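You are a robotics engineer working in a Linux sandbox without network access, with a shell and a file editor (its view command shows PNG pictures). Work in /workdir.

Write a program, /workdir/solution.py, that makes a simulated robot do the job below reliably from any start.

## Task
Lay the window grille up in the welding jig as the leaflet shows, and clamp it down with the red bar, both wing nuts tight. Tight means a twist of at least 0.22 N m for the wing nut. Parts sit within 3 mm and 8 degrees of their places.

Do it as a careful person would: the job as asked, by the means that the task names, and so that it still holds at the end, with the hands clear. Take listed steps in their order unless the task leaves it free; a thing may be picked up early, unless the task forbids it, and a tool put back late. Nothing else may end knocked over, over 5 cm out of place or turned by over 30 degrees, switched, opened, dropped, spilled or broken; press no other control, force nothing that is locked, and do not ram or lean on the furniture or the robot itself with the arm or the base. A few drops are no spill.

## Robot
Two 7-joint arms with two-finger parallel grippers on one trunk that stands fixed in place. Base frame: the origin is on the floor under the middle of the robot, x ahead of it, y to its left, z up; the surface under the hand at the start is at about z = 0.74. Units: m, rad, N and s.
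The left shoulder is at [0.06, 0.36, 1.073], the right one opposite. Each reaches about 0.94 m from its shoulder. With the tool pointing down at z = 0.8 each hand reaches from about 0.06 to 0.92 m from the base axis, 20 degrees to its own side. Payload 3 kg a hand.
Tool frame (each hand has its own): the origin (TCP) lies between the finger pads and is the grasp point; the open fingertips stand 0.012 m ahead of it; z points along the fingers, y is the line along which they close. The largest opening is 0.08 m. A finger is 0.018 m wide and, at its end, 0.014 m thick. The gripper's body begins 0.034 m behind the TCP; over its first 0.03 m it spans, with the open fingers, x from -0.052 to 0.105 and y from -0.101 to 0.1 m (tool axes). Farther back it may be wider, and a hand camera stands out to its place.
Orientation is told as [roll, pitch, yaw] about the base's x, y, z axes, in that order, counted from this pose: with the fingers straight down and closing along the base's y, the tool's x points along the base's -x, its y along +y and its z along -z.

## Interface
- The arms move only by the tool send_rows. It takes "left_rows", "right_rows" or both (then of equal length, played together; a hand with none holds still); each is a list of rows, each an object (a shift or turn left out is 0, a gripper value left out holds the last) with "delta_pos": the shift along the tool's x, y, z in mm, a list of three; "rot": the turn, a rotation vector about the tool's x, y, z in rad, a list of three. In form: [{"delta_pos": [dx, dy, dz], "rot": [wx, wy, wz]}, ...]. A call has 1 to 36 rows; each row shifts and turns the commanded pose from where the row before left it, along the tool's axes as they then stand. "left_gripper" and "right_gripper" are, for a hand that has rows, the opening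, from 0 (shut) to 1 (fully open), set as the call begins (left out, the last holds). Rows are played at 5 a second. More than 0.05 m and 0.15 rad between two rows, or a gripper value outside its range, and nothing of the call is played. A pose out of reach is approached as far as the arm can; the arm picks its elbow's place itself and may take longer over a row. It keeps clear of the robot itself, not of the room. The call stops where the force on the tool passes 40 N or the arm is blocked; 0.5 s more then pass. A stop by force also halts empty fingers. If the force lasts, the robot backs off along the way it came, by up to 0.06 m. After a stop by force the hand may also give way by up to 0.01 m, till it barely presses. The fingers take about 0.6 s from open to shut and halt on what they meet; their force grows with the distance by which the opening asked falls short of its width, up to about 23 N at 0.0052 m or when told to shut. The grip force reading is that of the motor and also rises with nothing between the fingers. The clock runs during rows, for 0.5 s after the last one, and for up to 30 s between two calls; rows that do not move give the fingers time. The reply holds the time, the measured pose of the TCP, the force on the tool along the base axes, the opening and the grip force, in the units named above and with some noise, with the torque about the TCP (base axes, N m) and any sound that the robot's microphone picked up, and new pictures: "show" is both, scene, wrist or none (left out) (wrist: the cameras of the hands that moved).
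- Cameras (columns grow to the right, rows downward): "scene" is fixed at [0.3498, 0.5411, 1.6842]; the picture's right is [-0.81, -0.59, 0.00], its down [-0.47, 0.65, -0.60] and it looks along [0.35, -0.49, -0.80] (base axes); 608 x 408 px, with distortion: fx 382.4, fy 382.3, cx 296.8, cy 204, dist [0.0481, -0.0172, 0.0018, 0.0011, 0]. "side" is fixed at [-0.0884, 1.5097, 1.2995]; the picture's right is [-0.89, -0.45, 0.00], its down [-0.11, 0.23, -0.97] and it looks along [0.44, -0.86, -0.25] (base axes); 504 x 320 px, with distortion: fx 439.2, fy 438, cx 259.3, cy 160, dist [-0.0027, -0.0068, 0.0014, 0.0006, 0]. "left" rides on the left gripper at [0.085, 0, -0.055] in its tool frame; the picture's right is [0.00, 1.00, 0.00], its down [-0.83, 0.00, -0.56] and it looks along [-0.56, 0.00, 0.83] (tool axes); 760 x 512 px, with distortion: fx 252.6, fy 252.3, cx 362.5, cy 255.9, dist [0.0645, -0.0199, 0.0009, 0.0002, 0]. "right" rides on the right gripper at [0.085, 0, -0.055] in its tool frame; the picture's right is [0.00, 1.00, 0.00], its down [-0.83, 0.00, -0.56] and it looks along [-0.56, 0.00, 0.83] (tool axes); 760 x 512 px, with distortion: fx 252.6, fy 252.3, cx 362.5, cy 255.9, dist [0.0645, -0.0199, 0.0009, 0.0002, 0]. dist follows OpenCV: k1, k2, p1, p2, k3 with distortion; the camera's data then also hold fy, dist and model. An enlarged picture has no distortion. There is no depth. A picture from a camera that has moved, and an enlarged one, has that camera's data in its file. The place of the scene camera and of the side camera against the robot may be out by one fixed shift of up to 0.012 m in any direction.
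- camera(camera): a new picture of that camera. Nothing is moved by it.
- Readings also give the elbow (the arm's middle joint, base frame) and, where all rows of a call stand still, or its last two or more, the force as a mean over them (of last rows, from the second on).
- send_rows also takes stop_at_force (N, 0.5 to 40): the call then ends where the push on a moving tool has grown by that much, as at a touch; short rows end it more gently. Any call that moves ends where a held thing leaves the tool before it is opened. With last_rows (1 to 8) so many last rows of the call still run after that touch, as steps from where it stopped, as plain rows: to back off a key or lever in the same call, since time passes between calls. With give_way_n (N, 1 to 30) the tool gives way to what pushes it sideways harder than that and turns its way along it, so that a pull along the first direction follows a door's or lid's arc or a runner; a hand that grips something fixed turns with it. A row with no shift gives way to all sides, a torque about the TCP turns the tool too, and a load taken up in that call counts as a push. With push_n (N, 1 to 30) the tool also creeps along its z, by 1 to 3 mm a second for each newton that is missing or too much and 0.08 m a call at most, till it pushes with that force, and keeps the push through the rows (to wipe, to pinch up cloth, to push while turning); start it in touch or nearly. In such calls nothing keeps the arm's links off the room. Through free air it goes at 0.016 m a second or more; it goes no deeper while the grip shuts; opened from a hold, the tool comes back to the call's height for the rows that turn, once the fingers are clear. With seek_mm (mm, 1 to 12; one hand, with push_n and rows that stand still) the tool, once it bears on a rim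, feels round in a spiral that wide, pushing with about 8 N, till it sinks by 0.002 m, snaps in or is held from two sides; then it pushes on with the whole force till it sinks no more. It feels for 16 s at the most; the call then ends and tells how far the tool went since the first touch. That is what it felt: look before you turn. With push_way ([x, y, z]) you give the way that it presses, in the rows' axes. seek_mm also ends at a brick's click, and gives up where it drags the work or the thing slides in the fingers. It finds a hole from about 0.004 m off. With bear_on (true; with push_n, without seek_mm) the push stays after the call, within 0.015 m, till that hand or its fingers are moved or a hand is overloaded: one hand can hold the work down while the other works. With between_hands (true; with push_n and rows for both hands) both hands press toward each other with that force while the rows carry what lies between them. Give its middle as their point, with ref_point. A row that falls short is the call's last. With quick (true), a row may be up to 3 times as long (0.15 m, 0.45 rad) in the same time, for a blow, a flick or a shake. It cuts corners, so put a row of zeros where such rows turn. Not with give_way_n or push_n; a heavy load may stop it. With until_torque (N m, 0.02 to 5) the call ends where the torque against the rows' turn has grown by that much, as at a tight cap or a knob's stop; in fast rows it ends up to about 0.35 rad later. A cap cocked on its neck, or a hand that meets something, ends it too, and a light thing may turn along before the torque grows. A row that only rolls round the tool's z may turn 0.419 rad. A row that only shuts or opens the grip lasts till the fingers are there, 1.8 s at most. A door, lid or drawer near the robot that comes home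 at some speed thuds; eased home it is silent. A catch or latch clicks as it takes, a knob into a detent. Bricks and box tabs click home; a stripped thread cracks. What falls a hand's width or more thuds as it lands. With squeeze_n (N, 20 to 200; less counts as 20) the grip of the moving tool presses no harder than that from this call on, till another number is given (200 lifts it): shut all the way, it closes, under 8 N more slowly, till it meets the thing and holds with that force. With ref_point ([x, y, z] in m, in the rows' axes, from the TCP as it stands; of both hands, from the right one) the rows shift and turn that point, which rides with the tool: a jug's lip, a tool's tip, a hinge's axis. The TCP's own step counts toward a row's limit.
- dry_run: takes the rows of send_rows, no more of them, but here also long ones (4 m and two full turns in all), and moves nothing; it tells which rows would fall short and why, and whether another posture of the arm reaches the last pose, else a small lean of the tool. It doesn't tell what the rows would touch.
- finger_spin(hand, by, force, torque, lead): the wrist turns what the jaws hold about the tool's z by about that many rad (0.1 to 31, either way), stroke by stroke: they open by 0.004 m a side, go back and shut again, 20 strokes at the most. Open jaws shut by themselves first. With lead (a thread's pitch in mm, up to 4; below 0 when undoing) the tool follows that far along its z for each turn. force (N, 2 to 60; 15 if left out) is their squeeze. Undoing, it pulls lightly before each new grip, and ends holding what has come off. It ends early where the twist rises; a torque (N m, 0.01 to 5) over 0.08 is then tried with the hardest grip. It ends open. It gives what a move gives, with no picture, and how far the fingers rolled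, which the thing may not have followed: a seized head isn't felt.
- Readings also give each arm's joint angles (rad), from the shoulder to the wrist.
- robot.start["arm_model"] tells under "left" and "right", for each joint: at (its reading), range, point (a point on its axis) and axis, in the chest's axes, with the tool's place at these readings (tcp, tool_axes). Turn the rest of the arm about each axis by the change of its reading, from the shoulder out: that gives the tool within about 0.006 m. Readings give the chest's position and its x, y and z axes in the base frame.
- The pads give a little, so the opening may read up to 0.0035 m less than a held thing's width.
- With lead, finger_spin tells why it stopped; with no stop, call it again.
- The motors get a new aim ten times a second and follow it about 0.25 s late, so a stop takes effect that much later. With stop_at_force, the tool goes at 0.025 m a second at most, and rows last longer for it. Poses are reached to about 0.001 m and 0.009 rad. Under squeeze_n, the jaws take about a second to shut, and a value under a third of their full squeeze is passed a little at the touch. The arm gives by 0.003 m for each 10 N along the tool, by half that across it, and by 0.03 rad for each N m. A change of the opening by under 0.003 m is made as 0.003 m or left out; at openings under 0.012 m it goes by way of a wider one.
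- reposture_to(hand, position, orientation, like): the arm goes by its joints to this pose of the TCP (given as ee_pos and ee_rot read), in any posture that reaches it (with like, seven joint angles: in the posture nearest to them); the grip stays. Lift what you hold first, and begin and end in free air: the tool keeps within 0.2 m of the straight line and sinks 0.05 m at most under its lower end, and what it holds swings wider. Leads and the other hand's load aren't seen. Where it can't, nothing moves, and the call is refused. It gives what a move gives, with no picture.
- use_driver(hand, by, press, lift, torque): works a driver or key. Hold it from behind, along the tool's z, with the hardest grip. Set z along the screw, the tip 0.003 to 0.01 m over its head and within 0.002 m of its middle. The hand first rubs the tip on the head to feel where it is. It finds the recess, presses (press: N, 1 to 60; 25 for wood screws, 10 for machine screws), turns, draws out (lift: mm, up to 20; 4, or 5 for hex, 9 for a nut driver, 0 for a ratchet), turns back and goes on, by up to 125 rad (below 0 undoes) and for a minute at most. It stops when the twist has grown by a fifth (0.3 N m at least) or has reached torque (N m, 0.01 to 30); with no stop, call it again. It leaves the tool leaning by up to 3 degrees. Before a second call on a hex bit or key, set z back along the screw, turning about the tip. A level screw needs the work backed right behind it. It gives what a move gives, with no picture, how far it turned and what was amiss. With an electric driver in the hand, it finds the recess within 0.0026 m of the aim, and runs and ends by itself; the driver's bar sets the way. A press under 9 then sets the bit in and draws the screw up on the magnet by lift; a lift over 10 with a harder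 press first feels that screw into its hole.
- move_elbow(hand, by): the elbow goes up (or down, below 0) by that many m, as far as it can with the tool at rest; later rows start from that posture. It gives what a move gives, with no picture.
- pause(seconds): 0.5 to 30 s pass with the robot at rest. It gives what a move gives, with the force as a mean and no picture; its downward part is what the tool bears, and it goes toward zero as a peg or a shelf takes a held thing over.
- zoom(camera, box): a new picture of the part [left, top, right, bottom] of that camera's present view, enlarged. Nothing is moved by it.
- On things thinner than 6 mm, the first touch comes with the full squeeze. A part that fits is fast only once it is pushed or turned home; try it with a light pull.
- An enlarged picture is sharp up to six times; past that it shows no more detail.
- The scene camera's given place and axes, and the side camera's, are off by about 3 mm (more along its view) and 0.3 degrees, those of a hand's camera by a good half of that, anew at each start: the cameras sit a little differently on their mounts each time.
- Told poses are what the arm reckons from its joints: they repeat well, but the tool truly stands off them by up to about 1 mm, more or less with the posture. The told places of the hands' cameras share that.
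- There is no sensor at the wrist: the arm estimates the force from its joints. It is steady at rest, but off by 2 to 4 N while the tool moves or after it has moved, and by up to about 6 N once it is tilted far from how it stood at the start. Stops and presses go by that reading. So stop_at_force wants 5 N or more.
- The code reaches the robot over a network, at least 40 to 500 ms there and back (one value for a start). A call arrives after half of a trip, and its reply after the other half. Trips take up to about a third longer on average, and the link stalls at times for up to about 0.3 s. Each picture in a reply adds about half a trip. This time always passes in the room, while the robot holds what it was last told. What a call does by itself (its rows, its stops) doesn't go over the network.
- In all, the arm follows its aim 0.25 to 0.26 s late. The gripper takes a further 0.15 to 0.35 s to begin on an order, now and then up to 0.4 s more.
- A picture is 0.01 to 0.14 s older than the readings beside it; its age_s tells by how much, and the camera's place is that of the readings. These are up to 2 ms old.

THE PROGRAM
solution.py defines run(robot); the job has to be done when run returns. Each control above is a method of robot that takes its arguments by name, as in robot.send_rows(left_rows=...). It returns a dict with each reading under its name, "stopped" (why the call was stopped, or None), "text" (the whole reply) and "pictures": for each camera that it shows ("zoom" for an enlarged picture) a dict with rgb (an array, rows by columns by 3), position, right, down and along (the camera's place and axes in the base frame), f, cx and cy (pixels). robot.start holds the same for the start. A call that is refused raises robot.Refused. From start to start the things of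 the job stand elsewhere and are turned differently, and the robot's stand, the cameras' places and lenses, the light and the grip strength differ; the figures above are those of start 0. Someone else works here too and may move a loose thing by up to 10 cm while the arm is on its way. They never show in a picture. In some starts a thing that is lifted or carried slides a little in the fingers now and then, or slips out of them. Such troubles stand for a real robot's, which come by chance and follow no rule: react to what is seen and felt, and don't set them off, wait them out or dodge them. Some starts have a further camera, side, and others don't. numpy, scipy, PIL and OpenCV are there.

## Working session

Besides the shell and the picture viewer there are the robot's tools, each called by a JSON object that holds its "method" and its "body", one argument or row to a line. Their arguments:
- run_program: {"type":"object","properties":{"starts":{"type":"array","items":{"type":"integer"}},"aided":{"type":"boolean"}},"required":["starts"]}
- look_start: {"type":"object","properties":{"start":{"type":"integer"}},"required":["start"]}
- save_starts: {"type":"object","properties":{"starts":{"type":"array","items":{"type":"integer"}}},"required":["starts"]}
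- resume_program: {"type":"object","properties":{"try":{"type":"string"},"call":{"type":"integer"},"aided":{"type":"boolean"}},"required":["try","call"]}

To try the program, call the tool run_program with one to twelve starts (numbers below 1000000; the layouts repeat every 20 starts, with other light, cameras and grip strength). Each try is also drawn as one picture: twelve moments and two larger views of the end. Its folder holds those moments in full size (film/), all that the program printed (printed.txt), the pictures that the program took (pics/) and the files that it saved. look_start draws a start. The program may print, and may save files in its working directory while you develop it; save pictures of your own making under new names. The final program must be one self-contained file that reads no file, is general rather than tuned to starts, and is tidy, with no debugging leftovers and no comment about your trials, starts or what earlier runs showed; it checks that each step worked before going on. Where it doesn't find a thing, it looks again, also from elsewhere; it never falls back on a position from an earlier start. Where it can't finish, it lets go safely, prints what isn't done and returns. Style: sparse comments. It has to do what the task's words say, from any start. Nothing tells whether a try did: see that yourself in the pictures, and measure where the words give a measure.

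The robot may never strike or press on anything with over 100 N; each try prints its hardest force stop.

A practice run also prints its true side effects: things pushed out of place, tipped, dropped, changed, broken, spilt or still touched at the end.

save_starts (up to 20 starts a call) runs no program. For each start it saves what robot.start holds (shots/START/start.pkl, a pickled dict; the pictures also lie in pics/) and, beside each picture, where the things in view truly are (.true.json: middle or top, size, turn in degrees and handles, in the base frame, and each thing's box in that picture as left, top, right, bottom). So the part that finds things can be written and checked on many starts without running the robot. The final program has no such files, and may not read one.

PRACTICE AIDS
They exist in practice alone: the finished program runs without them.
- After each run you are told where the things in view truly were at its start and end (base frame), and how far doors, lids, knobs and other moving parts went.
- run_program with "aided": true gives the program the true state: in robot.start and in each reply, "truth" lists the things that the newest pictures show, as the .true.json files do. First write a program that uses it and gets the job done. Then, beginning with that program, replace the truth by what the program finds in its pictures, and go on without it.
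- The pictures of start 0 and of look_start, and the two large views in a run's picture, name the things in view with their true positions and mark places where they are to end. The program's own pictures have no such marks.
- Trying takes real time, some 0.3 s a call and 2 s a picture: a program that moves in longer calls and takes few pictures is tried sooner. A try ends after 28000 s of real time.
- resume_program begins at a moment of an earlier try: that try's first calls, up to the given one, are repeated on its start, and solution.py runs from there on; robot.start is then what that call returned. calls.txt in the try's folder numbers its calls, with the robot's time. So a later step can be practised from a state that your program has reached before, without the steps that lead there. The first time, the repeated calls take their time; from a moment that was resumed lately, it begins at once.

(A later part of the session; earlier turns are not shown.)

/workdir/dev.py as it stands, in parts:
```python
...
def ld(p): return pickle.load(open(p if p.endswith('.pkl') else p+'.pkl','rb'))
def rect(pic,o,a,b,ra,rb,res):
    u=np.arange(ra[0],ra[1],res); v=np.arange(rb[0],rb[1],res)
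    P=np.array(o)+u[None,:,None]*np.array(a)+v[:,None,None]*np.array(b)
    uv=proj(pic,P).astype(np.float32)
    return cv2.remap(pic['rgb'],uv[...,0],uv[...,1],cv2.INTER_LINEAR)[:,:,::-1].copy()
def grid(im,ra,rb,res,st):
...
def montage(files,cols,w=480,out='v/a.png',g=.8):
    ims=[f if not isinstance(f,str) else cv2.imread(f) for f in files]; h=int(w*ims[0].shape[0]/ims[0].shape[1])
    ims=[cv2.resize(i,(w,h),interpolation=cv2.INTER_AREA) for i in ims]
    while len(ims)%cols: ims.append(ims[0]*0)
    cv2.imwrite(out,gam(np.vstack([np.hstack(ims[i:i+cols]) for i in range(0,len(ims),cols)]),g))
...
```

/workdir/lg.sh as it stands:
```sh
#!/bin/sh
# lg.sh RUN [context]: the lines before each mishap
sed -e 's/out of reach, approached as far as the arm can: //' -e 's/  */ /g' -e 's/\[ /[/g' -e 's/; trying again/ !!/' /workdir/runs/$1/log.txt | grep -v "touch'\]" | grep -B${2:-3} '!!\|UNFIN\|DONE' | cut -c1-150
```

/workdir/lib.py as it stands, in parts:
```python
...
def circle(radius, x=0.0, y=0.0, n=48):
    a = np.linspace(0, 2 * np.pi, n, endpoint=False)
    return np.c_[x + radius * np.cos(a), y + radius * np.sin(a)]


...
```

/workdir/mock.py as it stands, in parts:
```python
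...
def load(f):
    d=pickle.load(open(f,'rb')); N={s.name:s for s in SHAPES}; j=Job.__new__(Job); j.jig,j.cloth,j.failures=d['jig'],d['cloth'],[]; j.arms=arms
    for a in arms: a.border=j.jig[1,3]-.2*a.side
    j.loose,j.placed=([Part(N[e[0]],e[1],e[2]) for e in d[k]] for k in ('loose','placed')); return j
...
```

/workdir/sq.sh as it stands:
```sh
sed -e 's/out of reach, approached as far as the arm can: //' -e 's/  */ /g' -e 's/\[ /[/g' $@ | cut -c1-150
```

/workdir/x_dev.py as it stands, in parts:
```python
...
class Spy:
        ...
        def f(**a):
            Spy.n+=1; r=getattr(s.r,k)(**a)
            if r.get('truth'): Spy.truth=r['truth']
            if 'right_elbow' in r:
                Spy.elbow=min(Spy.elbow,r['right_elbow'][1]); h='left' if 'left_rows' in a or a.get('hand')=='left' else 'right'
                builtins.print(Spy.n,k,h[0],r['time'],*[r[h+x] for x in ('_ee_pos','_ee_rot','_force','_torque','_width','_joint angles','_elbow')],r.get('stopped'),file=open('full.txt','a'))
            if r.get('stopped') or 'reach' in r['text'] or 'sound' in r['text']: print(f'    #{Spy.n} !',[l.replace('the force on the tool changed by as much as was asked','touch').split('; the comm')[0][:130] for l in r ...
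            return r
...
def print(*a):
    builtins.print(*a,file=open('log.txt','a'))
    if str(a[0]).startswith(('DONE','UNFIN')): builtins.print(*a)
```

{"method": "run_program", "body": {
  "starts": [69,76,61,74,62],
  "aided": true
}}

```text
start 69: the program ran to its end; ended at 1826 s after 584 calls; force stops 0; side effects: work tee was pushed out of place; picture: runs/028_start69/film.png
truly, at the start (base frame, m): long rail middle [0.746, 0.294, 0.756], turned 95.0 degrees; long rail middle [0.775, 0.337, 0.756], turned -90.0 degrees; plain bar middle [0.775, 0.229, 0.756], turned -90.0 degrees; plain bar middle [0.8, 0.419, 0.746], turned -90.0 degrees; twisted bar middle [0.775, 0.157, 0.756], turned -90.0 degrees; twisted bar middle [0.775, 0.193, 0.756], turned -90.0 degrees; iron scroll middle [0.873, -0.235, 0.756], turned -90.0 degrees; iron scroll middle [0.912, -0.342, 0.756], turned 128.0 degrees; iron scroll middle [0.907, -0.463, 0.754], turned 4.0 degrees; iron scroll middle [0.759, -0.235, 0.756], turned -90.0 degrees; iron ring middle [0.773, -0.321, 0.756], turned -90.0 degrees; iron ring middle [0.806, -0.444, 0.756], turned 15.0 degrees; brass diamond middle [0.551, -0.152, 0.746], turned -112.0 degrees; brass spear tip middle [0.606, -0.376, 0.751], turned -16.0 degrees; brass spear tip middle [0.569, -0.238, 0.746], turned 114.0 degrees; clamp bar middle [0.775, 0.377, 0.754], turned -90.0 degrees
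truly, at the end (base frame, m): long rail middle [0.666, -0.025, 0.762], turned 0.0 degrees; long rail middle [0.847, -0.026, 0.762], turned 180.0 degrees; plain bar middle [0.756, -0.129, 0.762], turned 90.0 degrees; plain bar middle [0.757, 0.079, 0.762], turned -90.0 degrees; twisted bar middle [0.756, 0.01, 0.762], turned -90.0 degrees; twisted bar middle [0.757, -0.06, 0.762], turned 90.0 degrees; iron scroll middle [0.714, -0.094, 0.762], turned 90.0 degrees; iron scroll middle [0.799, 0.044, 0.762], turned -91.0 degrees; iron scroll middle [0.715, 0.044, 0.762], turned -90.0 degrees; iron scroll middle [0.799, -0.095, 0.762], turned 90.0 degrees; iron ring middle [0.7, -0.025, 0.762], turned -130.0 degrees; iron ring middle [0.813, -0.025, 0.762], turned -37.0 degrees; brass diamond middle [0.756, -0.025, 0.762], turned -91.0 degrees; brass spear tip middle [0.874, 0.01, 0.762], turned -91.0 degrees; brass spear tip middle [0.874, -0.059, 0.762], turned -90.0 degrees; clamp bar middle [0.757, -0.025, 0.772], turned 180.0 degrees
DONE 584 mishaps 9 elbow 0.140 cpu 118

start 76: the program ran to its end; ended at 1436 s after 487 calls; force stops 0; side effects: none; picture: runs/028_start76/film.png
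truly, at the start (base frame, m): long rail middle [0.775, 0.351, 0.756], turned -90.0 degrees; long rail middle [0.775, 0.387, 0.756], turned -90.0 degrees; plain bar middle [0.775, 0.279, 0.756], turned -90.0 degrees; plain bar middle [0.867, 0.313, 0.756], turned 93.0 degrees; twisted bar middle [0.775, 0.207, 0.756], turned -90.0 degrees; twisted bar middle [0.775, 0.243, 0.756], turned -90.0 degrees; iron scroll middle [0.873, -0.185, 0.756], turned -90.0 degrees; iron scroll middle [0.925, -0.271, 0.756], turned -96.0 degrees; iron scroll middle [0.895, -0.382, 0.756], turned 134.0 degrees; iron scroll middle [0.759, -0.185, 0.756], turned -90.0 degrees; iron ring middle [0.773, -0.271, 0.756], turned -90.0 degrees; iron ring middle [0.773, -0.357, 0.756], turned -90.0 degrees; brass diamond middle [0.486, -0.257, 0.746], turned -122.0 degrees; brass spear tip middle [0.692, -0.284, 0.756], turned -52.0 degrees; brass spear tip middle [0.608, -0.174, 0.752], turned -22.0 degrees; clamp bar middle [0.775, 0.427, 0.754], turned -90.0 degrees
truly, at the end (base frame, m): long rail middle [0.666, 0.025, 0.762], turned 180.0 degrees; long rail middle [0.847, 0.025, 0.762], turned 180.0 degrees; plain bar middle [0.757, -0.079, 0.762], turned 90.0 degrees; plain bar middle [0.756, 0.129, 0.762], turned -90.0 degrees; twisted bar middle [0.757, -0.01, 0.762], turned -90.0 degrees; twisted bar middle [0.757, 0.06, 0.762], turned -90.0 degrees; iron scroll middle [0.714, -0.044, 0.762], turned 89.0 degrees; iron scroll middle [0.715, 0.095, 0.762], turned -90.0 degrees; iron scroll middle [0.799, 0.094, 0.762], turned -90.0 degrees; iron scroll middle [0.799, -0.044, 0.762], turned 90.0 degrees; iron ring middle [0.7, 0.026, 0.762], turned -136.0 degrees; iron ring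 middle [0.813, 0.024, 0.762], turned -175.0 degrees; brass diamond middle [0.757, 0.024, 0.762], turned -180.0 degrees; brass spear tip middle [0.874, -0.01, 0.762], turned -90.0 degrees; brass spear tip middle [0.874, 0.06, 0.762], turned -90.0 degrees; clamp bar middle [0.757, 0.026, 0.772], turned 180.0 degrees
DONE 487 mishaps 1 elbow 0.142 cpu 78

start 61: the program ran to its end; ended at 1401 s after 540 calls; force stops 1, the hardest at 40 N; side effects: none; picture: runs/028_start61/film.png
truly, at the start (base frame, m): long rail middle [0.675, 0.401, 0.756], turned -90.0 degrees; long rail middle [0.675, 0.437, 0.756], turned -90.0 degrees; plain bar middle [0.675, 0.329, 0.756], turned -90.0 degrees; plain bar middle [0.675, 0.365, 0.756], turned -90.0 degrees; twisted bar middle [0.675, 0.257, 0.756], turned -90.0 degrees; twisted bar middle [0.675, 0.293, 0.756], turned -90.0 degrees; iron scroll middle [0.773, -0.135, 0.756], turned -90.0 degrees; iron scroll middle [0.773, -0.221, 0.756], turned -90.0 degrees; iron scroll middle [0.754, -0.331, 0.756], turned -163.0 degrees; iron scroll middle [0.659, -0.135, 0.756], turned -90.0 degrees; iron ring middle [0.673, -0.221, 0.756], turned -90.0 degrees; iron ring middle [0.673, -0.307, 0.756], turned -90.0 degrees; brass diamond middle [0.527, -0.12, 0.756], turned 11.0 degrees; brass spear tip middle [0.568, -0.328, 0.756], turned -112.0 degrees; brass spear tip middle [0.421, -0.255, 0.746], turned -20.0 degrees; clamp bar middle [0.675, 0.477, 0.754], turned -90.0 degrees
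truly, at the end (base frame, m): long rail middle [0.566, 0.075, 0.762], turned -180.0 degrees; long rail middle [0.747, 0.076, 0.762], turned -180.0 degrees; plain bar middle [0.656, 0.18, 0.762], turned -90.0 degrees; plain bar middle [0.656, -0.028, 0.762], turned -90.0 degrees; twisted bar middle [0.657, 0.111, 0.762], turned -90.0 degrees; twisted bar middle [0.657, 0.041, 0.762], turned -90.0 degrees; iron scroll middle [0.699, 0.145, 0.762], turned -91.0 degrees; iron scroll middle [0.699, 0.007, 0.762], turned 90.0 degrees; iron scroll middle [0.615, 0.006, 0.762], turned 90.0 degrees; iron scroll middle [0.614, 0.145, 0.762], turned -90.0 degrees; iron ring middle [0.712, 0.076, 0.762], turned -142.0 degrees; iron ring middle [0.6, 0.075, 0.762], turned -130.0 degrees; brass diamond middle [0.656, 0.076, 0.762], turned 90.0 degrees; brass spear tip middle [0.774, 0.042, 0.762], turned -89.0 degrees; brass spear tip middle [0.773, 0.11, 0.762], turned -90.0 degrees; clamp bar middle [0.656, 0.076, 0.772], turned -180.0 degrees
DONE 540 mishaps 5 elbow 0.144 cpu 84

start 74: the program ran to its end; ended at 1345 s after 447 calls; force stops 0; side effects: none; picture: runs/028_start74/film.png
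truly, at the start (base frame, m): long rail middle [0.675, 0.401, 0.756], turned -90.0 degrees; long rail middle [0.675, 0.437, 0.756], turned -90.0 degrees; plain bar middle [0.675, 0.329, 0.756], turned -90.0 degrees; plain bar middle [0.773, 0.368, 0.756], turned 88.0 degrees; twisted bar middle [0.675, 0.257, 0.756], turned -90.0 degrees; twisted bar middle [0.675, 0.293, 0.756], turned -90.0 degrees; iron scroll middle [0.773, -0.135, 0.756], turned -90.0 degrees; iron scroll middle [0.773, -0.221, 0.756], turned -90.0 degrees; iron scroll middle [0.826, -0.321, 0.756], turned -179.0 degrees; iron scroll middle [0.659, -0.135, 0.756], turned -90.0 degrees; iron ring middle [0.664, -0.213, 0.756], turned 85.0 degrees; iron ring middle [0.712, -0.346, 0.756], turned -146.0 degrees; brass diamond middle [0.356, -0.209, 0.746], turned -180.0 degrees; brass spear tip middle [0.581, -0.161, 0.756], turned 140.0 degrees; brass spear tip middle [0.56, -0.343, 0.756], turned -142.0 degrees; clamp bar middle [0.675, 0.477, 0.754], turned -90.0 degrees
truly, at the end (base frame, m): long rail middle [0.565, 0.075, 0.762], turned -180.0 degrees; long rail middle [0.746, 0.075, 0.762], turned -180.0 degrees; plain bar middle [0.656, 0.179, 0.762], turned -90.0 degrees; plain bar middle [0.656, -0.029, 0.762], turned 90.0 degrees; twisted bar middle [0.656, 0.11, 0.762], turned -90.0 degrees; twisted bar middle [0.656, 0.04, 0.762], turned -90.0 degrees; iron scroll middle [0.699, 0.145, 0.762], turned -90.0 degrees; iron scroll middle [0.614, 0.006, 0.762], turned 90.0 degrees; iron scroll middle [0.699, 0.006, 0.762], turned 90.0 degrees; iron scroll middle [0.614, 0.144, 0.762], turned -90.0 degrees; iron ring middle [0.713, 0.076, 0.762], turned 21.0 degrees; iron ring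 middle [0.6, 0.075, 0.762], turned 169.0 degrees; brass diamond middle [0.656, 0.076, 0.762], turned -180.0 degrees; brass spear tip middle [0.773, 0.041, 0.762], turned -90.0 degrees; brass spear tip middle [0.773, 0.11, 0.762], turned -90.0 degrees; clamp bar middle [0.657, 0.075, 0.772], turned -180.0 degrees
DONE 447 mishaps 3 elbow 0.128 cpu 76

start 62: the program ran to its end; ended at 752 s after 326 calls; force stops 0; side effects: none; picture: runs/028_start62/film.png
truly, at the start (base frame, m): long rail middle [0.674, 0.431, 0.746], turned -89.0 degrees; long rail middle [0.687, 0.318, 0.756], turned -89.0 degrees; plain bar middle [0.725, 0.229, 0.756], turned -90.0 degrees; plain bar middle [0.725, 0.265, 0.756], turned -90.0 degrees; twisted bar middle [0.725, 0.157, 0.756], turned -90.0 degrees; twisted bar middle [0.725, 0.193, 0.756], turned -90.0 degrees; iron scroll middle [0.823, -0.235, 0.756], turned -90.0 degrees; iron scroll middle [0.889, -0.33, 0.755], turned 29.0 degrees; iron scroll middle [0.811, -0.442, 0.756], turned 15.0 degrees; iron scroll middle [0.709, -0.235, 0.756], turned -90.0 degrees; iron ring middle [0.703, -0.329, 0.756], turned 85.0 degrees; iron ring middle [0.723, -0.407, 0.756], turned -90.0 degrees; brass diamond middle [0.529, -0.153, 0.746], turned -16.0 degrees; brass spear tip middle [0.483, -0.353, 0.746], turned -150.0 degrees; brass spear tip middle [0.44, -0.156, 0.746], turned -19.0 degrees; clamp bar middle [0.725, 0.377, 0.754], turned -90.0 degrees
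truly, at the end (base frame, m): long rail middle [0.616, -0.025, 0.762], turned -180.0 degrees; long rail middle [0.797, -0.024, 0.762], turned -180.0 degrees; plain bar middle [0.706, 0.079, 0.762], turned -90.0 degrees; plain bar middle [0.707, -0.129, 0.762], turned -90.0 degrees; twisted bar middle [0.706, 0.01, 0.762], turned -90.0 degrees; twisted bar middle [0.707, -0.06, 0.762], turned -90.0 degrees; iron scroll middle [0.748, 0.045, 0.762], turned -90.0 degrees; iron scroll middle [0.664, 0.045, 0.762], turned -90.0 degrees; iron scroll middle [0.749, -0.094, 0.762], turned 90.0 degrees; iron scroll middle [0.664, -0.095, 0.762], turned 90.0 degrees; iron ring middle [0.65, -0.025, 0.762], turned 46.0 degrees; iron ring middle [0.763, -0.024, 0.762], turned -114.0 degrees; brass diamond middle [0.707, -0.025, 0.762], turned 0.0 degrees; brass spear tip middle [0.825, -0.059, 0.762], turned -90.0 degrees; brass spear tip middle [0.823, 0.01, 0.762], turned -90.0 degrees; clamp bar middle [0.725, 0.377, 0.754], turned -90.0 degrees
UNFINISHED 326 Unfinished('the place of a twisted bar cannot be reached')
```

```bash
cd /workdir; for s in 69 76 61 74 62; do echo "--- $s"; ./lg.sh 028_start$s 1 | tail -24; done
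```

```text
--- 69
the scroll cannot be gripped !!
 #227 observe cl90 sc97/t12 ri93 ri90 di92 sp96/t36 sp97 wi81 wi78
the scroll cannot be gripped !!
--
 #339 inspect inf 0.68 [1.3 -1.7 6. ][7.8 -14.4 0.6] true [0.877, -0.06, 0.767] y-86.0 t18
the spear tip does not sit in its place !!
--
 #341 again 0.98 [1.8 2.7 -3.4][8.2 5.9 3.5] true [0.877, -0.06, 0.767] y-86.0 t18
the spear tip needs another grip !!
--
 #362 again 0.97 [-1.3 -0.1 -1.8][-0.2 3.8 0.5] true [0.606, -0.376, 0.751] y-16.0 t33
the spear tip needs another grip !!
--
 #394 inspect inf 0.80 [-1.5 1.8 3. ][0. 3.6 -1.8] true [0.875, 0.01, 0.762] y-91.0 t0
the spear tip does not sit in its place !!
--
 #439 inspect inf 0.91 [-0.5 -0.2 3. ][-1. -0.1 0.3] true [0.756, -0.024, 0.775] y180.0 t1
the clamp bar does not sit in its place !!
--
 #455 inspect inf 0.90 [0. -0.4 3. ][-1.1 -0. -0. ] true [0.757, -0.025, 0.775] y180.0 t1
the clamp bar does not sit in its place !!
--
 #583 track 0.95 [-1. -0. -1.7][-0. 0. 7.5]
DONE 584 mishaps 9 elbow 0.140 cpu 118
--- 76
 #385 again 0.92 [-4.2 -0.1 -1.5][-7.7 22.7 -2.5] 
the wing nut needs another grip !!
--
 #486 track 0.93 [-0.9 -0. -1.1][-0. 0. 22.2]
DONE 487 mishaps 1 elbow 0.142 cpu 78
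--- 61
 #26 track 0.80 [0. 1.2 -0. ][0. 0. -0.1]
the long rail does not lie in the fingers as it should !!
--
 #335 again 0.99 [1.4 1.6 4.6][-3.3 -18.8 10.2] 
the wing nut needs another grip !!
--
 #379 again 0.94 [-0.9 -3.2 0.1][15.9 -0.7 -1.7] 
the wing nut needs another grip !!
--
 #411 lower False [0.1 -0.3 2.1][0.1 -0. -0. ] F[0.4 -3.8 9.5] w39.4 partz 34.6
the wing nut did not go over the stud !!
--
 #439 lower False [-0.1 -0.3 2.3][-0.2 -0.3 -0.1] F[-5.3 -2.4 12.5] w39.4 partz 34.8
the wing nut did not go over the stud !!
--
 #539 track 0.96 [-1. -0.1 -1.4][0. 0. 20.8]
DONE 540 mishaps 5 elbow 0.144 cpu 84
--- 74
 #142 ! ['stopped in row 7 (right hand): the held thing left the tool']
the scroll slipped out of the fingers !!
--
 #178 inspect 3.4 0.90 [1.5 0.4 -0. ][0. -0. -3.5] true [0.701, 0.145, 0.762] y-94.0 t0
the scroll does not sit in its place !!
--
 #291 again 0.04 [4.2 -4.6 0. ][0. 0. -7.4] true [0.6, -0.307, 0.756] y-140.0 t0
the spear tip is not where it was !!
--
 #446 track 0.92 [-0. -0.4 -2.6][0. -0. 32.7]
DONE 447 mishaps 3 elbow 0.128 cpu 76
--- 62
 #36 again 0.93 [-1.9 -0.2 0.1][-2.3 -2.7 -0.7] true [0.674, 0.431, 0.746] y-89.0 t0
the long rail needs another grip !!
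--
 #38 again 0.98 [0.3 1.4 -1. ][11.6 -0.2 -0.1] true [0.674, 0.431, 0.746] y-89.0 t0
the long rail needs another grip !!
--
#326 == 13 twisted bar cpu71
UNFINISHED 326 Unfinished('the place of a twisted bar cannot be reached') 
```

```bash
cd /workdir
python - <<'E'
from dev import *
import glob
fs=sorted(glob.glob('runs/028_start69/film/*')); print([f.split('/')[-1] for f in fs])
montage([fs[i] for i in (0,1,2,3,8,9)],3,480,g=1)
E
grep -n "shove" -B6 -A4 runs/028_start69/log.txt | ./sq.sh | head -30
```

```text
['00_0s.png', '01_62s.png', '02_100s.png', '03_169s.png', '04_268s.png', '05_418s.png', '06_575s.png', '07_809s.png', '08_996s.png', '09_1227s.png', '10_1554s.png', '11_1826s.png']
44- #90 lower True [-0.1 0.1 -0.7][0.2 -0. 0.1] F[0.3 -0.2 -0.7] w11.7 partz 5.3
45- #94 track 0.95 [-0.6 0.4 -0. ][0. 0. 0.1]
46- #94 track 0.66 [-1.7 -1.5 -3. ][38.5 -0.6 0.2]
47- #94 inspect 0.8 0.95 [-0.6 0.4 -0. ][0. 0. 0.1] true [0.756, -0.128, 0.762] y90.0 t0
48-#94 == 3 plain bar cpu32
49- #102 observe cl90 pl96 tw91 tw90 sc92 sc94 sc91 sc87/t12 ri93 ri90 di88 sp96/t36 sp97 wi81 wi78
50: #102 shove done
51- #102 pick l c1.4 at[632. 418.6 743.7] t0 g-30/90/12 o24 tcp9 p15 roll0 sl26 to [756.7 79.2]
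52- #104 again 0.88 [1.5 -0. 3.8][2.3 -6.9 -0.2] true [0.634, 0.418, 0.746] y-90.0 t0
53- #107 grip 11.7
54- #110 track 0.95 [-1. 0.1 -1.6][-0.3 6.5 -0. ]
```

View /workdir/v/a.png

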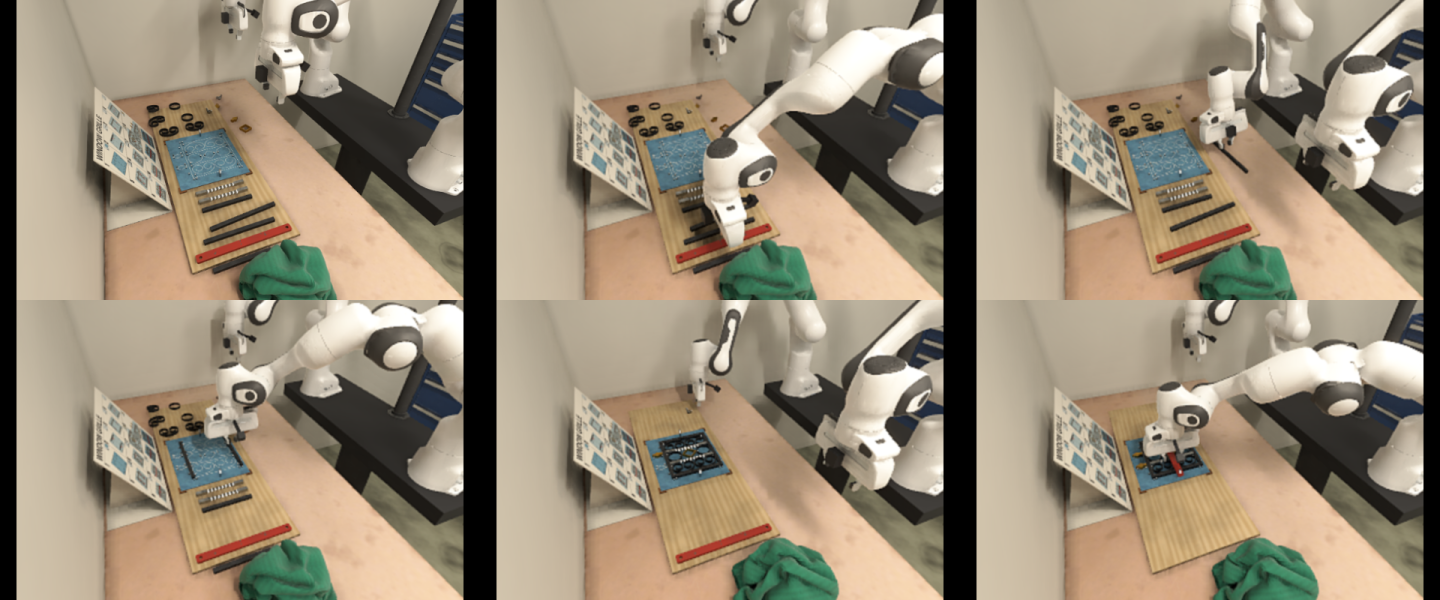

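```bash
cd /workdir && grep "^9[5-9] \|^10[01] " runs/028_start69/full.txt | cut -c1-120; for r in 026_start47 026_start53 028_start62; do echo $r; n=$(grep "shove" runs/$r/log.txt | head -1 | sed 's/ *#\([0-9]*\).*/\1/'); [ -n "$n" ] && grep "^$((n-4)) \|^$((n-3)) " runs/$r/full.txt | cut -c1-100; echo $n; done; python - <<'E'
from dev import *
from lib import *
import glob,json
ims=[]
for f in ['028_start69/o0012','028_start69/o0102']:
    d=ld('runs/'+f); ra,rb=(-.25,.25),(.36,.8); im=rect(d,d['jig'][:3,3]+[0,0,.0],[1,0,0],[0,1,0],ra,rb,.001)
    if '12' in f[-4:]:
        c=ld('runs/028_start69/state17')['cloth']; q=c-d['jig'][:3,3]
        for p in q[::3]: cv2.circle(im,(int((p[0]+.25)*1e3),int((p[1]-.36)*1e3)),0,(0,0,255),-1)
    ims.append(grid(im,ra,rb,.001,.05))
montage(ims,2,500,g=1)
for f in glob.glob('shots/9/pics/*.true.json'):
    t=json.load(open(f)); t=t if isinstance(t,list) else t.get('things',t); print({x['name'] for x in t})
E
```

```text
95 send_rows r 261.4 [0.4795, -0.4638, 0.9555] [0.002, -0.003, 0.002] [1.4, -0.3, 0.6] [0.14, -0.1, 0.08] 0.0799 [-0.122
96 send_rows l 265.7 [0.899, 0.4216, 0.7855] [0.021, -0.262, -0.007] [-0.6, -2.5, -0.4] [0.06, 0.0, 0.19] 0.0 [-0.012, 1
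97 send_rows l 268.5 [0.8987, 0.4209, 0.7611] [0.021, -0.262, -0.007] [1.0, -1.1, 0.4] [0.16, 0.26, 0.1] 0.0 [-0.019, 1.
98 send_rows l 276.6 [0.7262, 0.4217, 0.763] [0.021, -0.262, -0.009] [2.2, -1.0, 0.9] [0.29, 0.16, 0.03] 0.0 [-0.002, 0.
99 send_rows l 278.9 [0.7282, 0.4215, 0.7624] [0.022, -0.262, -0.007] [0.9, -1.9, -1.1] [0.24, 0.05, 0.13] 0.0 [0.0, 0.7
100 send_rows l 281.5 [0.7283, 0.4211, 0.8029] [0.021, -0.262, -0.007] [2.0, -0.5, -0.9] [0.11, 0.18, -0.15] 0.0 [0.038,
101 send_rows l 285.3 [0.6919, 0.424, 0.9807] [0.0, 0.326, 0.096] [-0.5, -1.8, -0.4] [0.05, -0.23, -0.11] 0.0796 [0.073,
026_start47
73 send_rows l 156.8 [0.8027, 0.2206, 0.7644] [-0.001, 0.0, -1.569] [1.1, 1.5, 1.1] [-0.11, 0.16, 0.
74 send_rows l 160.6 [0.7503, 0.2208, 0.7643] [-0.003, 0.0, -1.569] [-1.8, 1.4, -2.0] [-0.18, -0.11,
77
026_start53
36 send_rows l 95.5 [0.8488, 0.4293, 0.7542] [0.084, 0.011, -1.538] [-1.5, 0.0, 1.0] [0.17, 0.02, -0
37 send_rows l 103.0 [0.7066, 0.4251, 0.7537] [0.082, 0.011, -1.538] [-1.1, 0.7, 1.7] [0.02, 0.01, -
40
028_start62

{'iron scroll', 'iron ring', 'brass spear tip', 'twisted bar', 'plain bar', 'clamp bar', 'long rail', 'brass diamond'}
{'iron scroll', 'iron ring', 'brass spear tip', 'twisted bar', 'plain bar', 'clamp bar', 'long rail', 'brass diamond'}
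{'iron scroll', 'iron ring', 'brass spear tip', 'twisted bar', 'plain bar', 'clamp bar', 'long rail', 'brass diamond'}
{'iron scroll', 'iron ring', 'brass spear tip', 'twisted bar', 'plain bar', 'clamp bar', 'long rail', 'brass diamond'}
```

View /workdir/v/a.png

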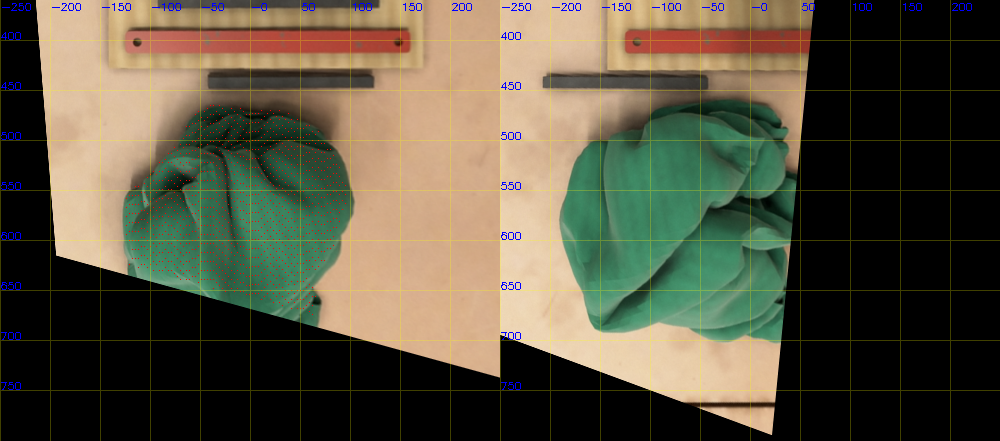

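```bash
cd /workdir; python - <<'E'
from dev import *
import glob
ims=[]
for k in (0,-1):
  for r in ['028_start76','028_start61','028_start74','028_start62','026_start47','026_start53']:
    fs=sorted(glob.glob(f'runs/{r}/film/*')); a=cv2.imread(fs[0]).astype(int); g=(a[...,1]-a[...,2]>25)&(a[...,1]-a[...,0]>8); ys,xs=np.nonzero(g); cx=int(np.median(xs)); h=a.shape[0]
    ims.append(cv2.imread(fs[k])[h-120:h,cx-80:cx+80])
montage(ims,6,240,g=1)
E
grep -n "#3[4-9] \|#4[0-5] " runs/028_start62/log.txt | ./sq.sh | grep -v track; grep "^3[5-9] \|^4[0-4] " runs/028_start62/full.txt | cut -c1-100
```

```text
15: #34 inspect 0.6 0.84 [-0.1 0.5 -0. ][0. -0. 0.1] true [0.797, -0.024, 0.762] y180.0 t0
16:#34 == 1 long rail cpu24
17: #34 pick l c2.5 at[673.8 429.1 743.4] t11 g-42/90/12 o24 tcp11 p-5 roll0 sl306 to [487.8 54.7]
18: #36 again 0.93 [-1.9 -0.2 0.1][-2.3 -2.7 -0.7] true [0.674, 0.431, 0.746] y-89.0 t0
20: #36 pick l c4.4 at[671.9 428.9 743.5] t13 g-30/90/12 o15 tcp11 p-10 roll0 sl308 to [487.8 54.7]
21: #38 again 0.98 [0.3 1.4 -1. ][11.6 -0.2 -0.1] true [0.674, 0.431, 0.746] y-89.0 t0
23: #38 pick l c2.0 at[672.2 430.4 742.4] t2 g-36/90/12 o17 tcp9 p0 roll0 sl292 to [487.8 54.7]
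24: #40 again 0.93 [-0.5 0.1 0.6][2.9 0.3 0.1] true [0.674, 0.431, 0.746] y-89.0 t0
25: #43 grip 11.9
35 send_rows l 92.8 [0.6343, 0.4365, 0.7928] [-0.18, -0.052, 0.051] [0.3, 0.9, 0.4] [0.04, -0.01, -0
37 send_rows l 97.4 [0.6445, 0.4275, 0.7911] [0.035, -0.183, 0.017] [-1.9, 1.3, -0.3] [-0.14, -0.24,
39 send_rows l 101.6 [0.6392, 0.4312, 0.7882] [-0.022, -0.016, 0.017] [-0.1, 0.4, -0.6] [-0.01, -0.2
41 send_rows l 104.6 [0.639, 0.4297, 0.7737] [0.028, -0.012, 0.019] [0.4, -0.6, 0.4] [0.02, -0.06, 0
42 send_rows l 107.0 [0.6391, 0.4305, 0.7541] [0.03, -0.012, 0.019] [0.4, -0.4, 0.6] [0.09, 0.0, 0.0
43 send_rows l 109.0 [0.6392, 0.4305, 0.7536] [0.031, -0.012, 0.018] [0.7, -0.7, 0.6] [0.05, 0.0, -0
44 send_rows l 110.8 [0.6387, 0.4296, 0.7673] [0.029, -0.009, 0.019] [0.8, 0.1, -3.2] [0.02, -0.02, 
```

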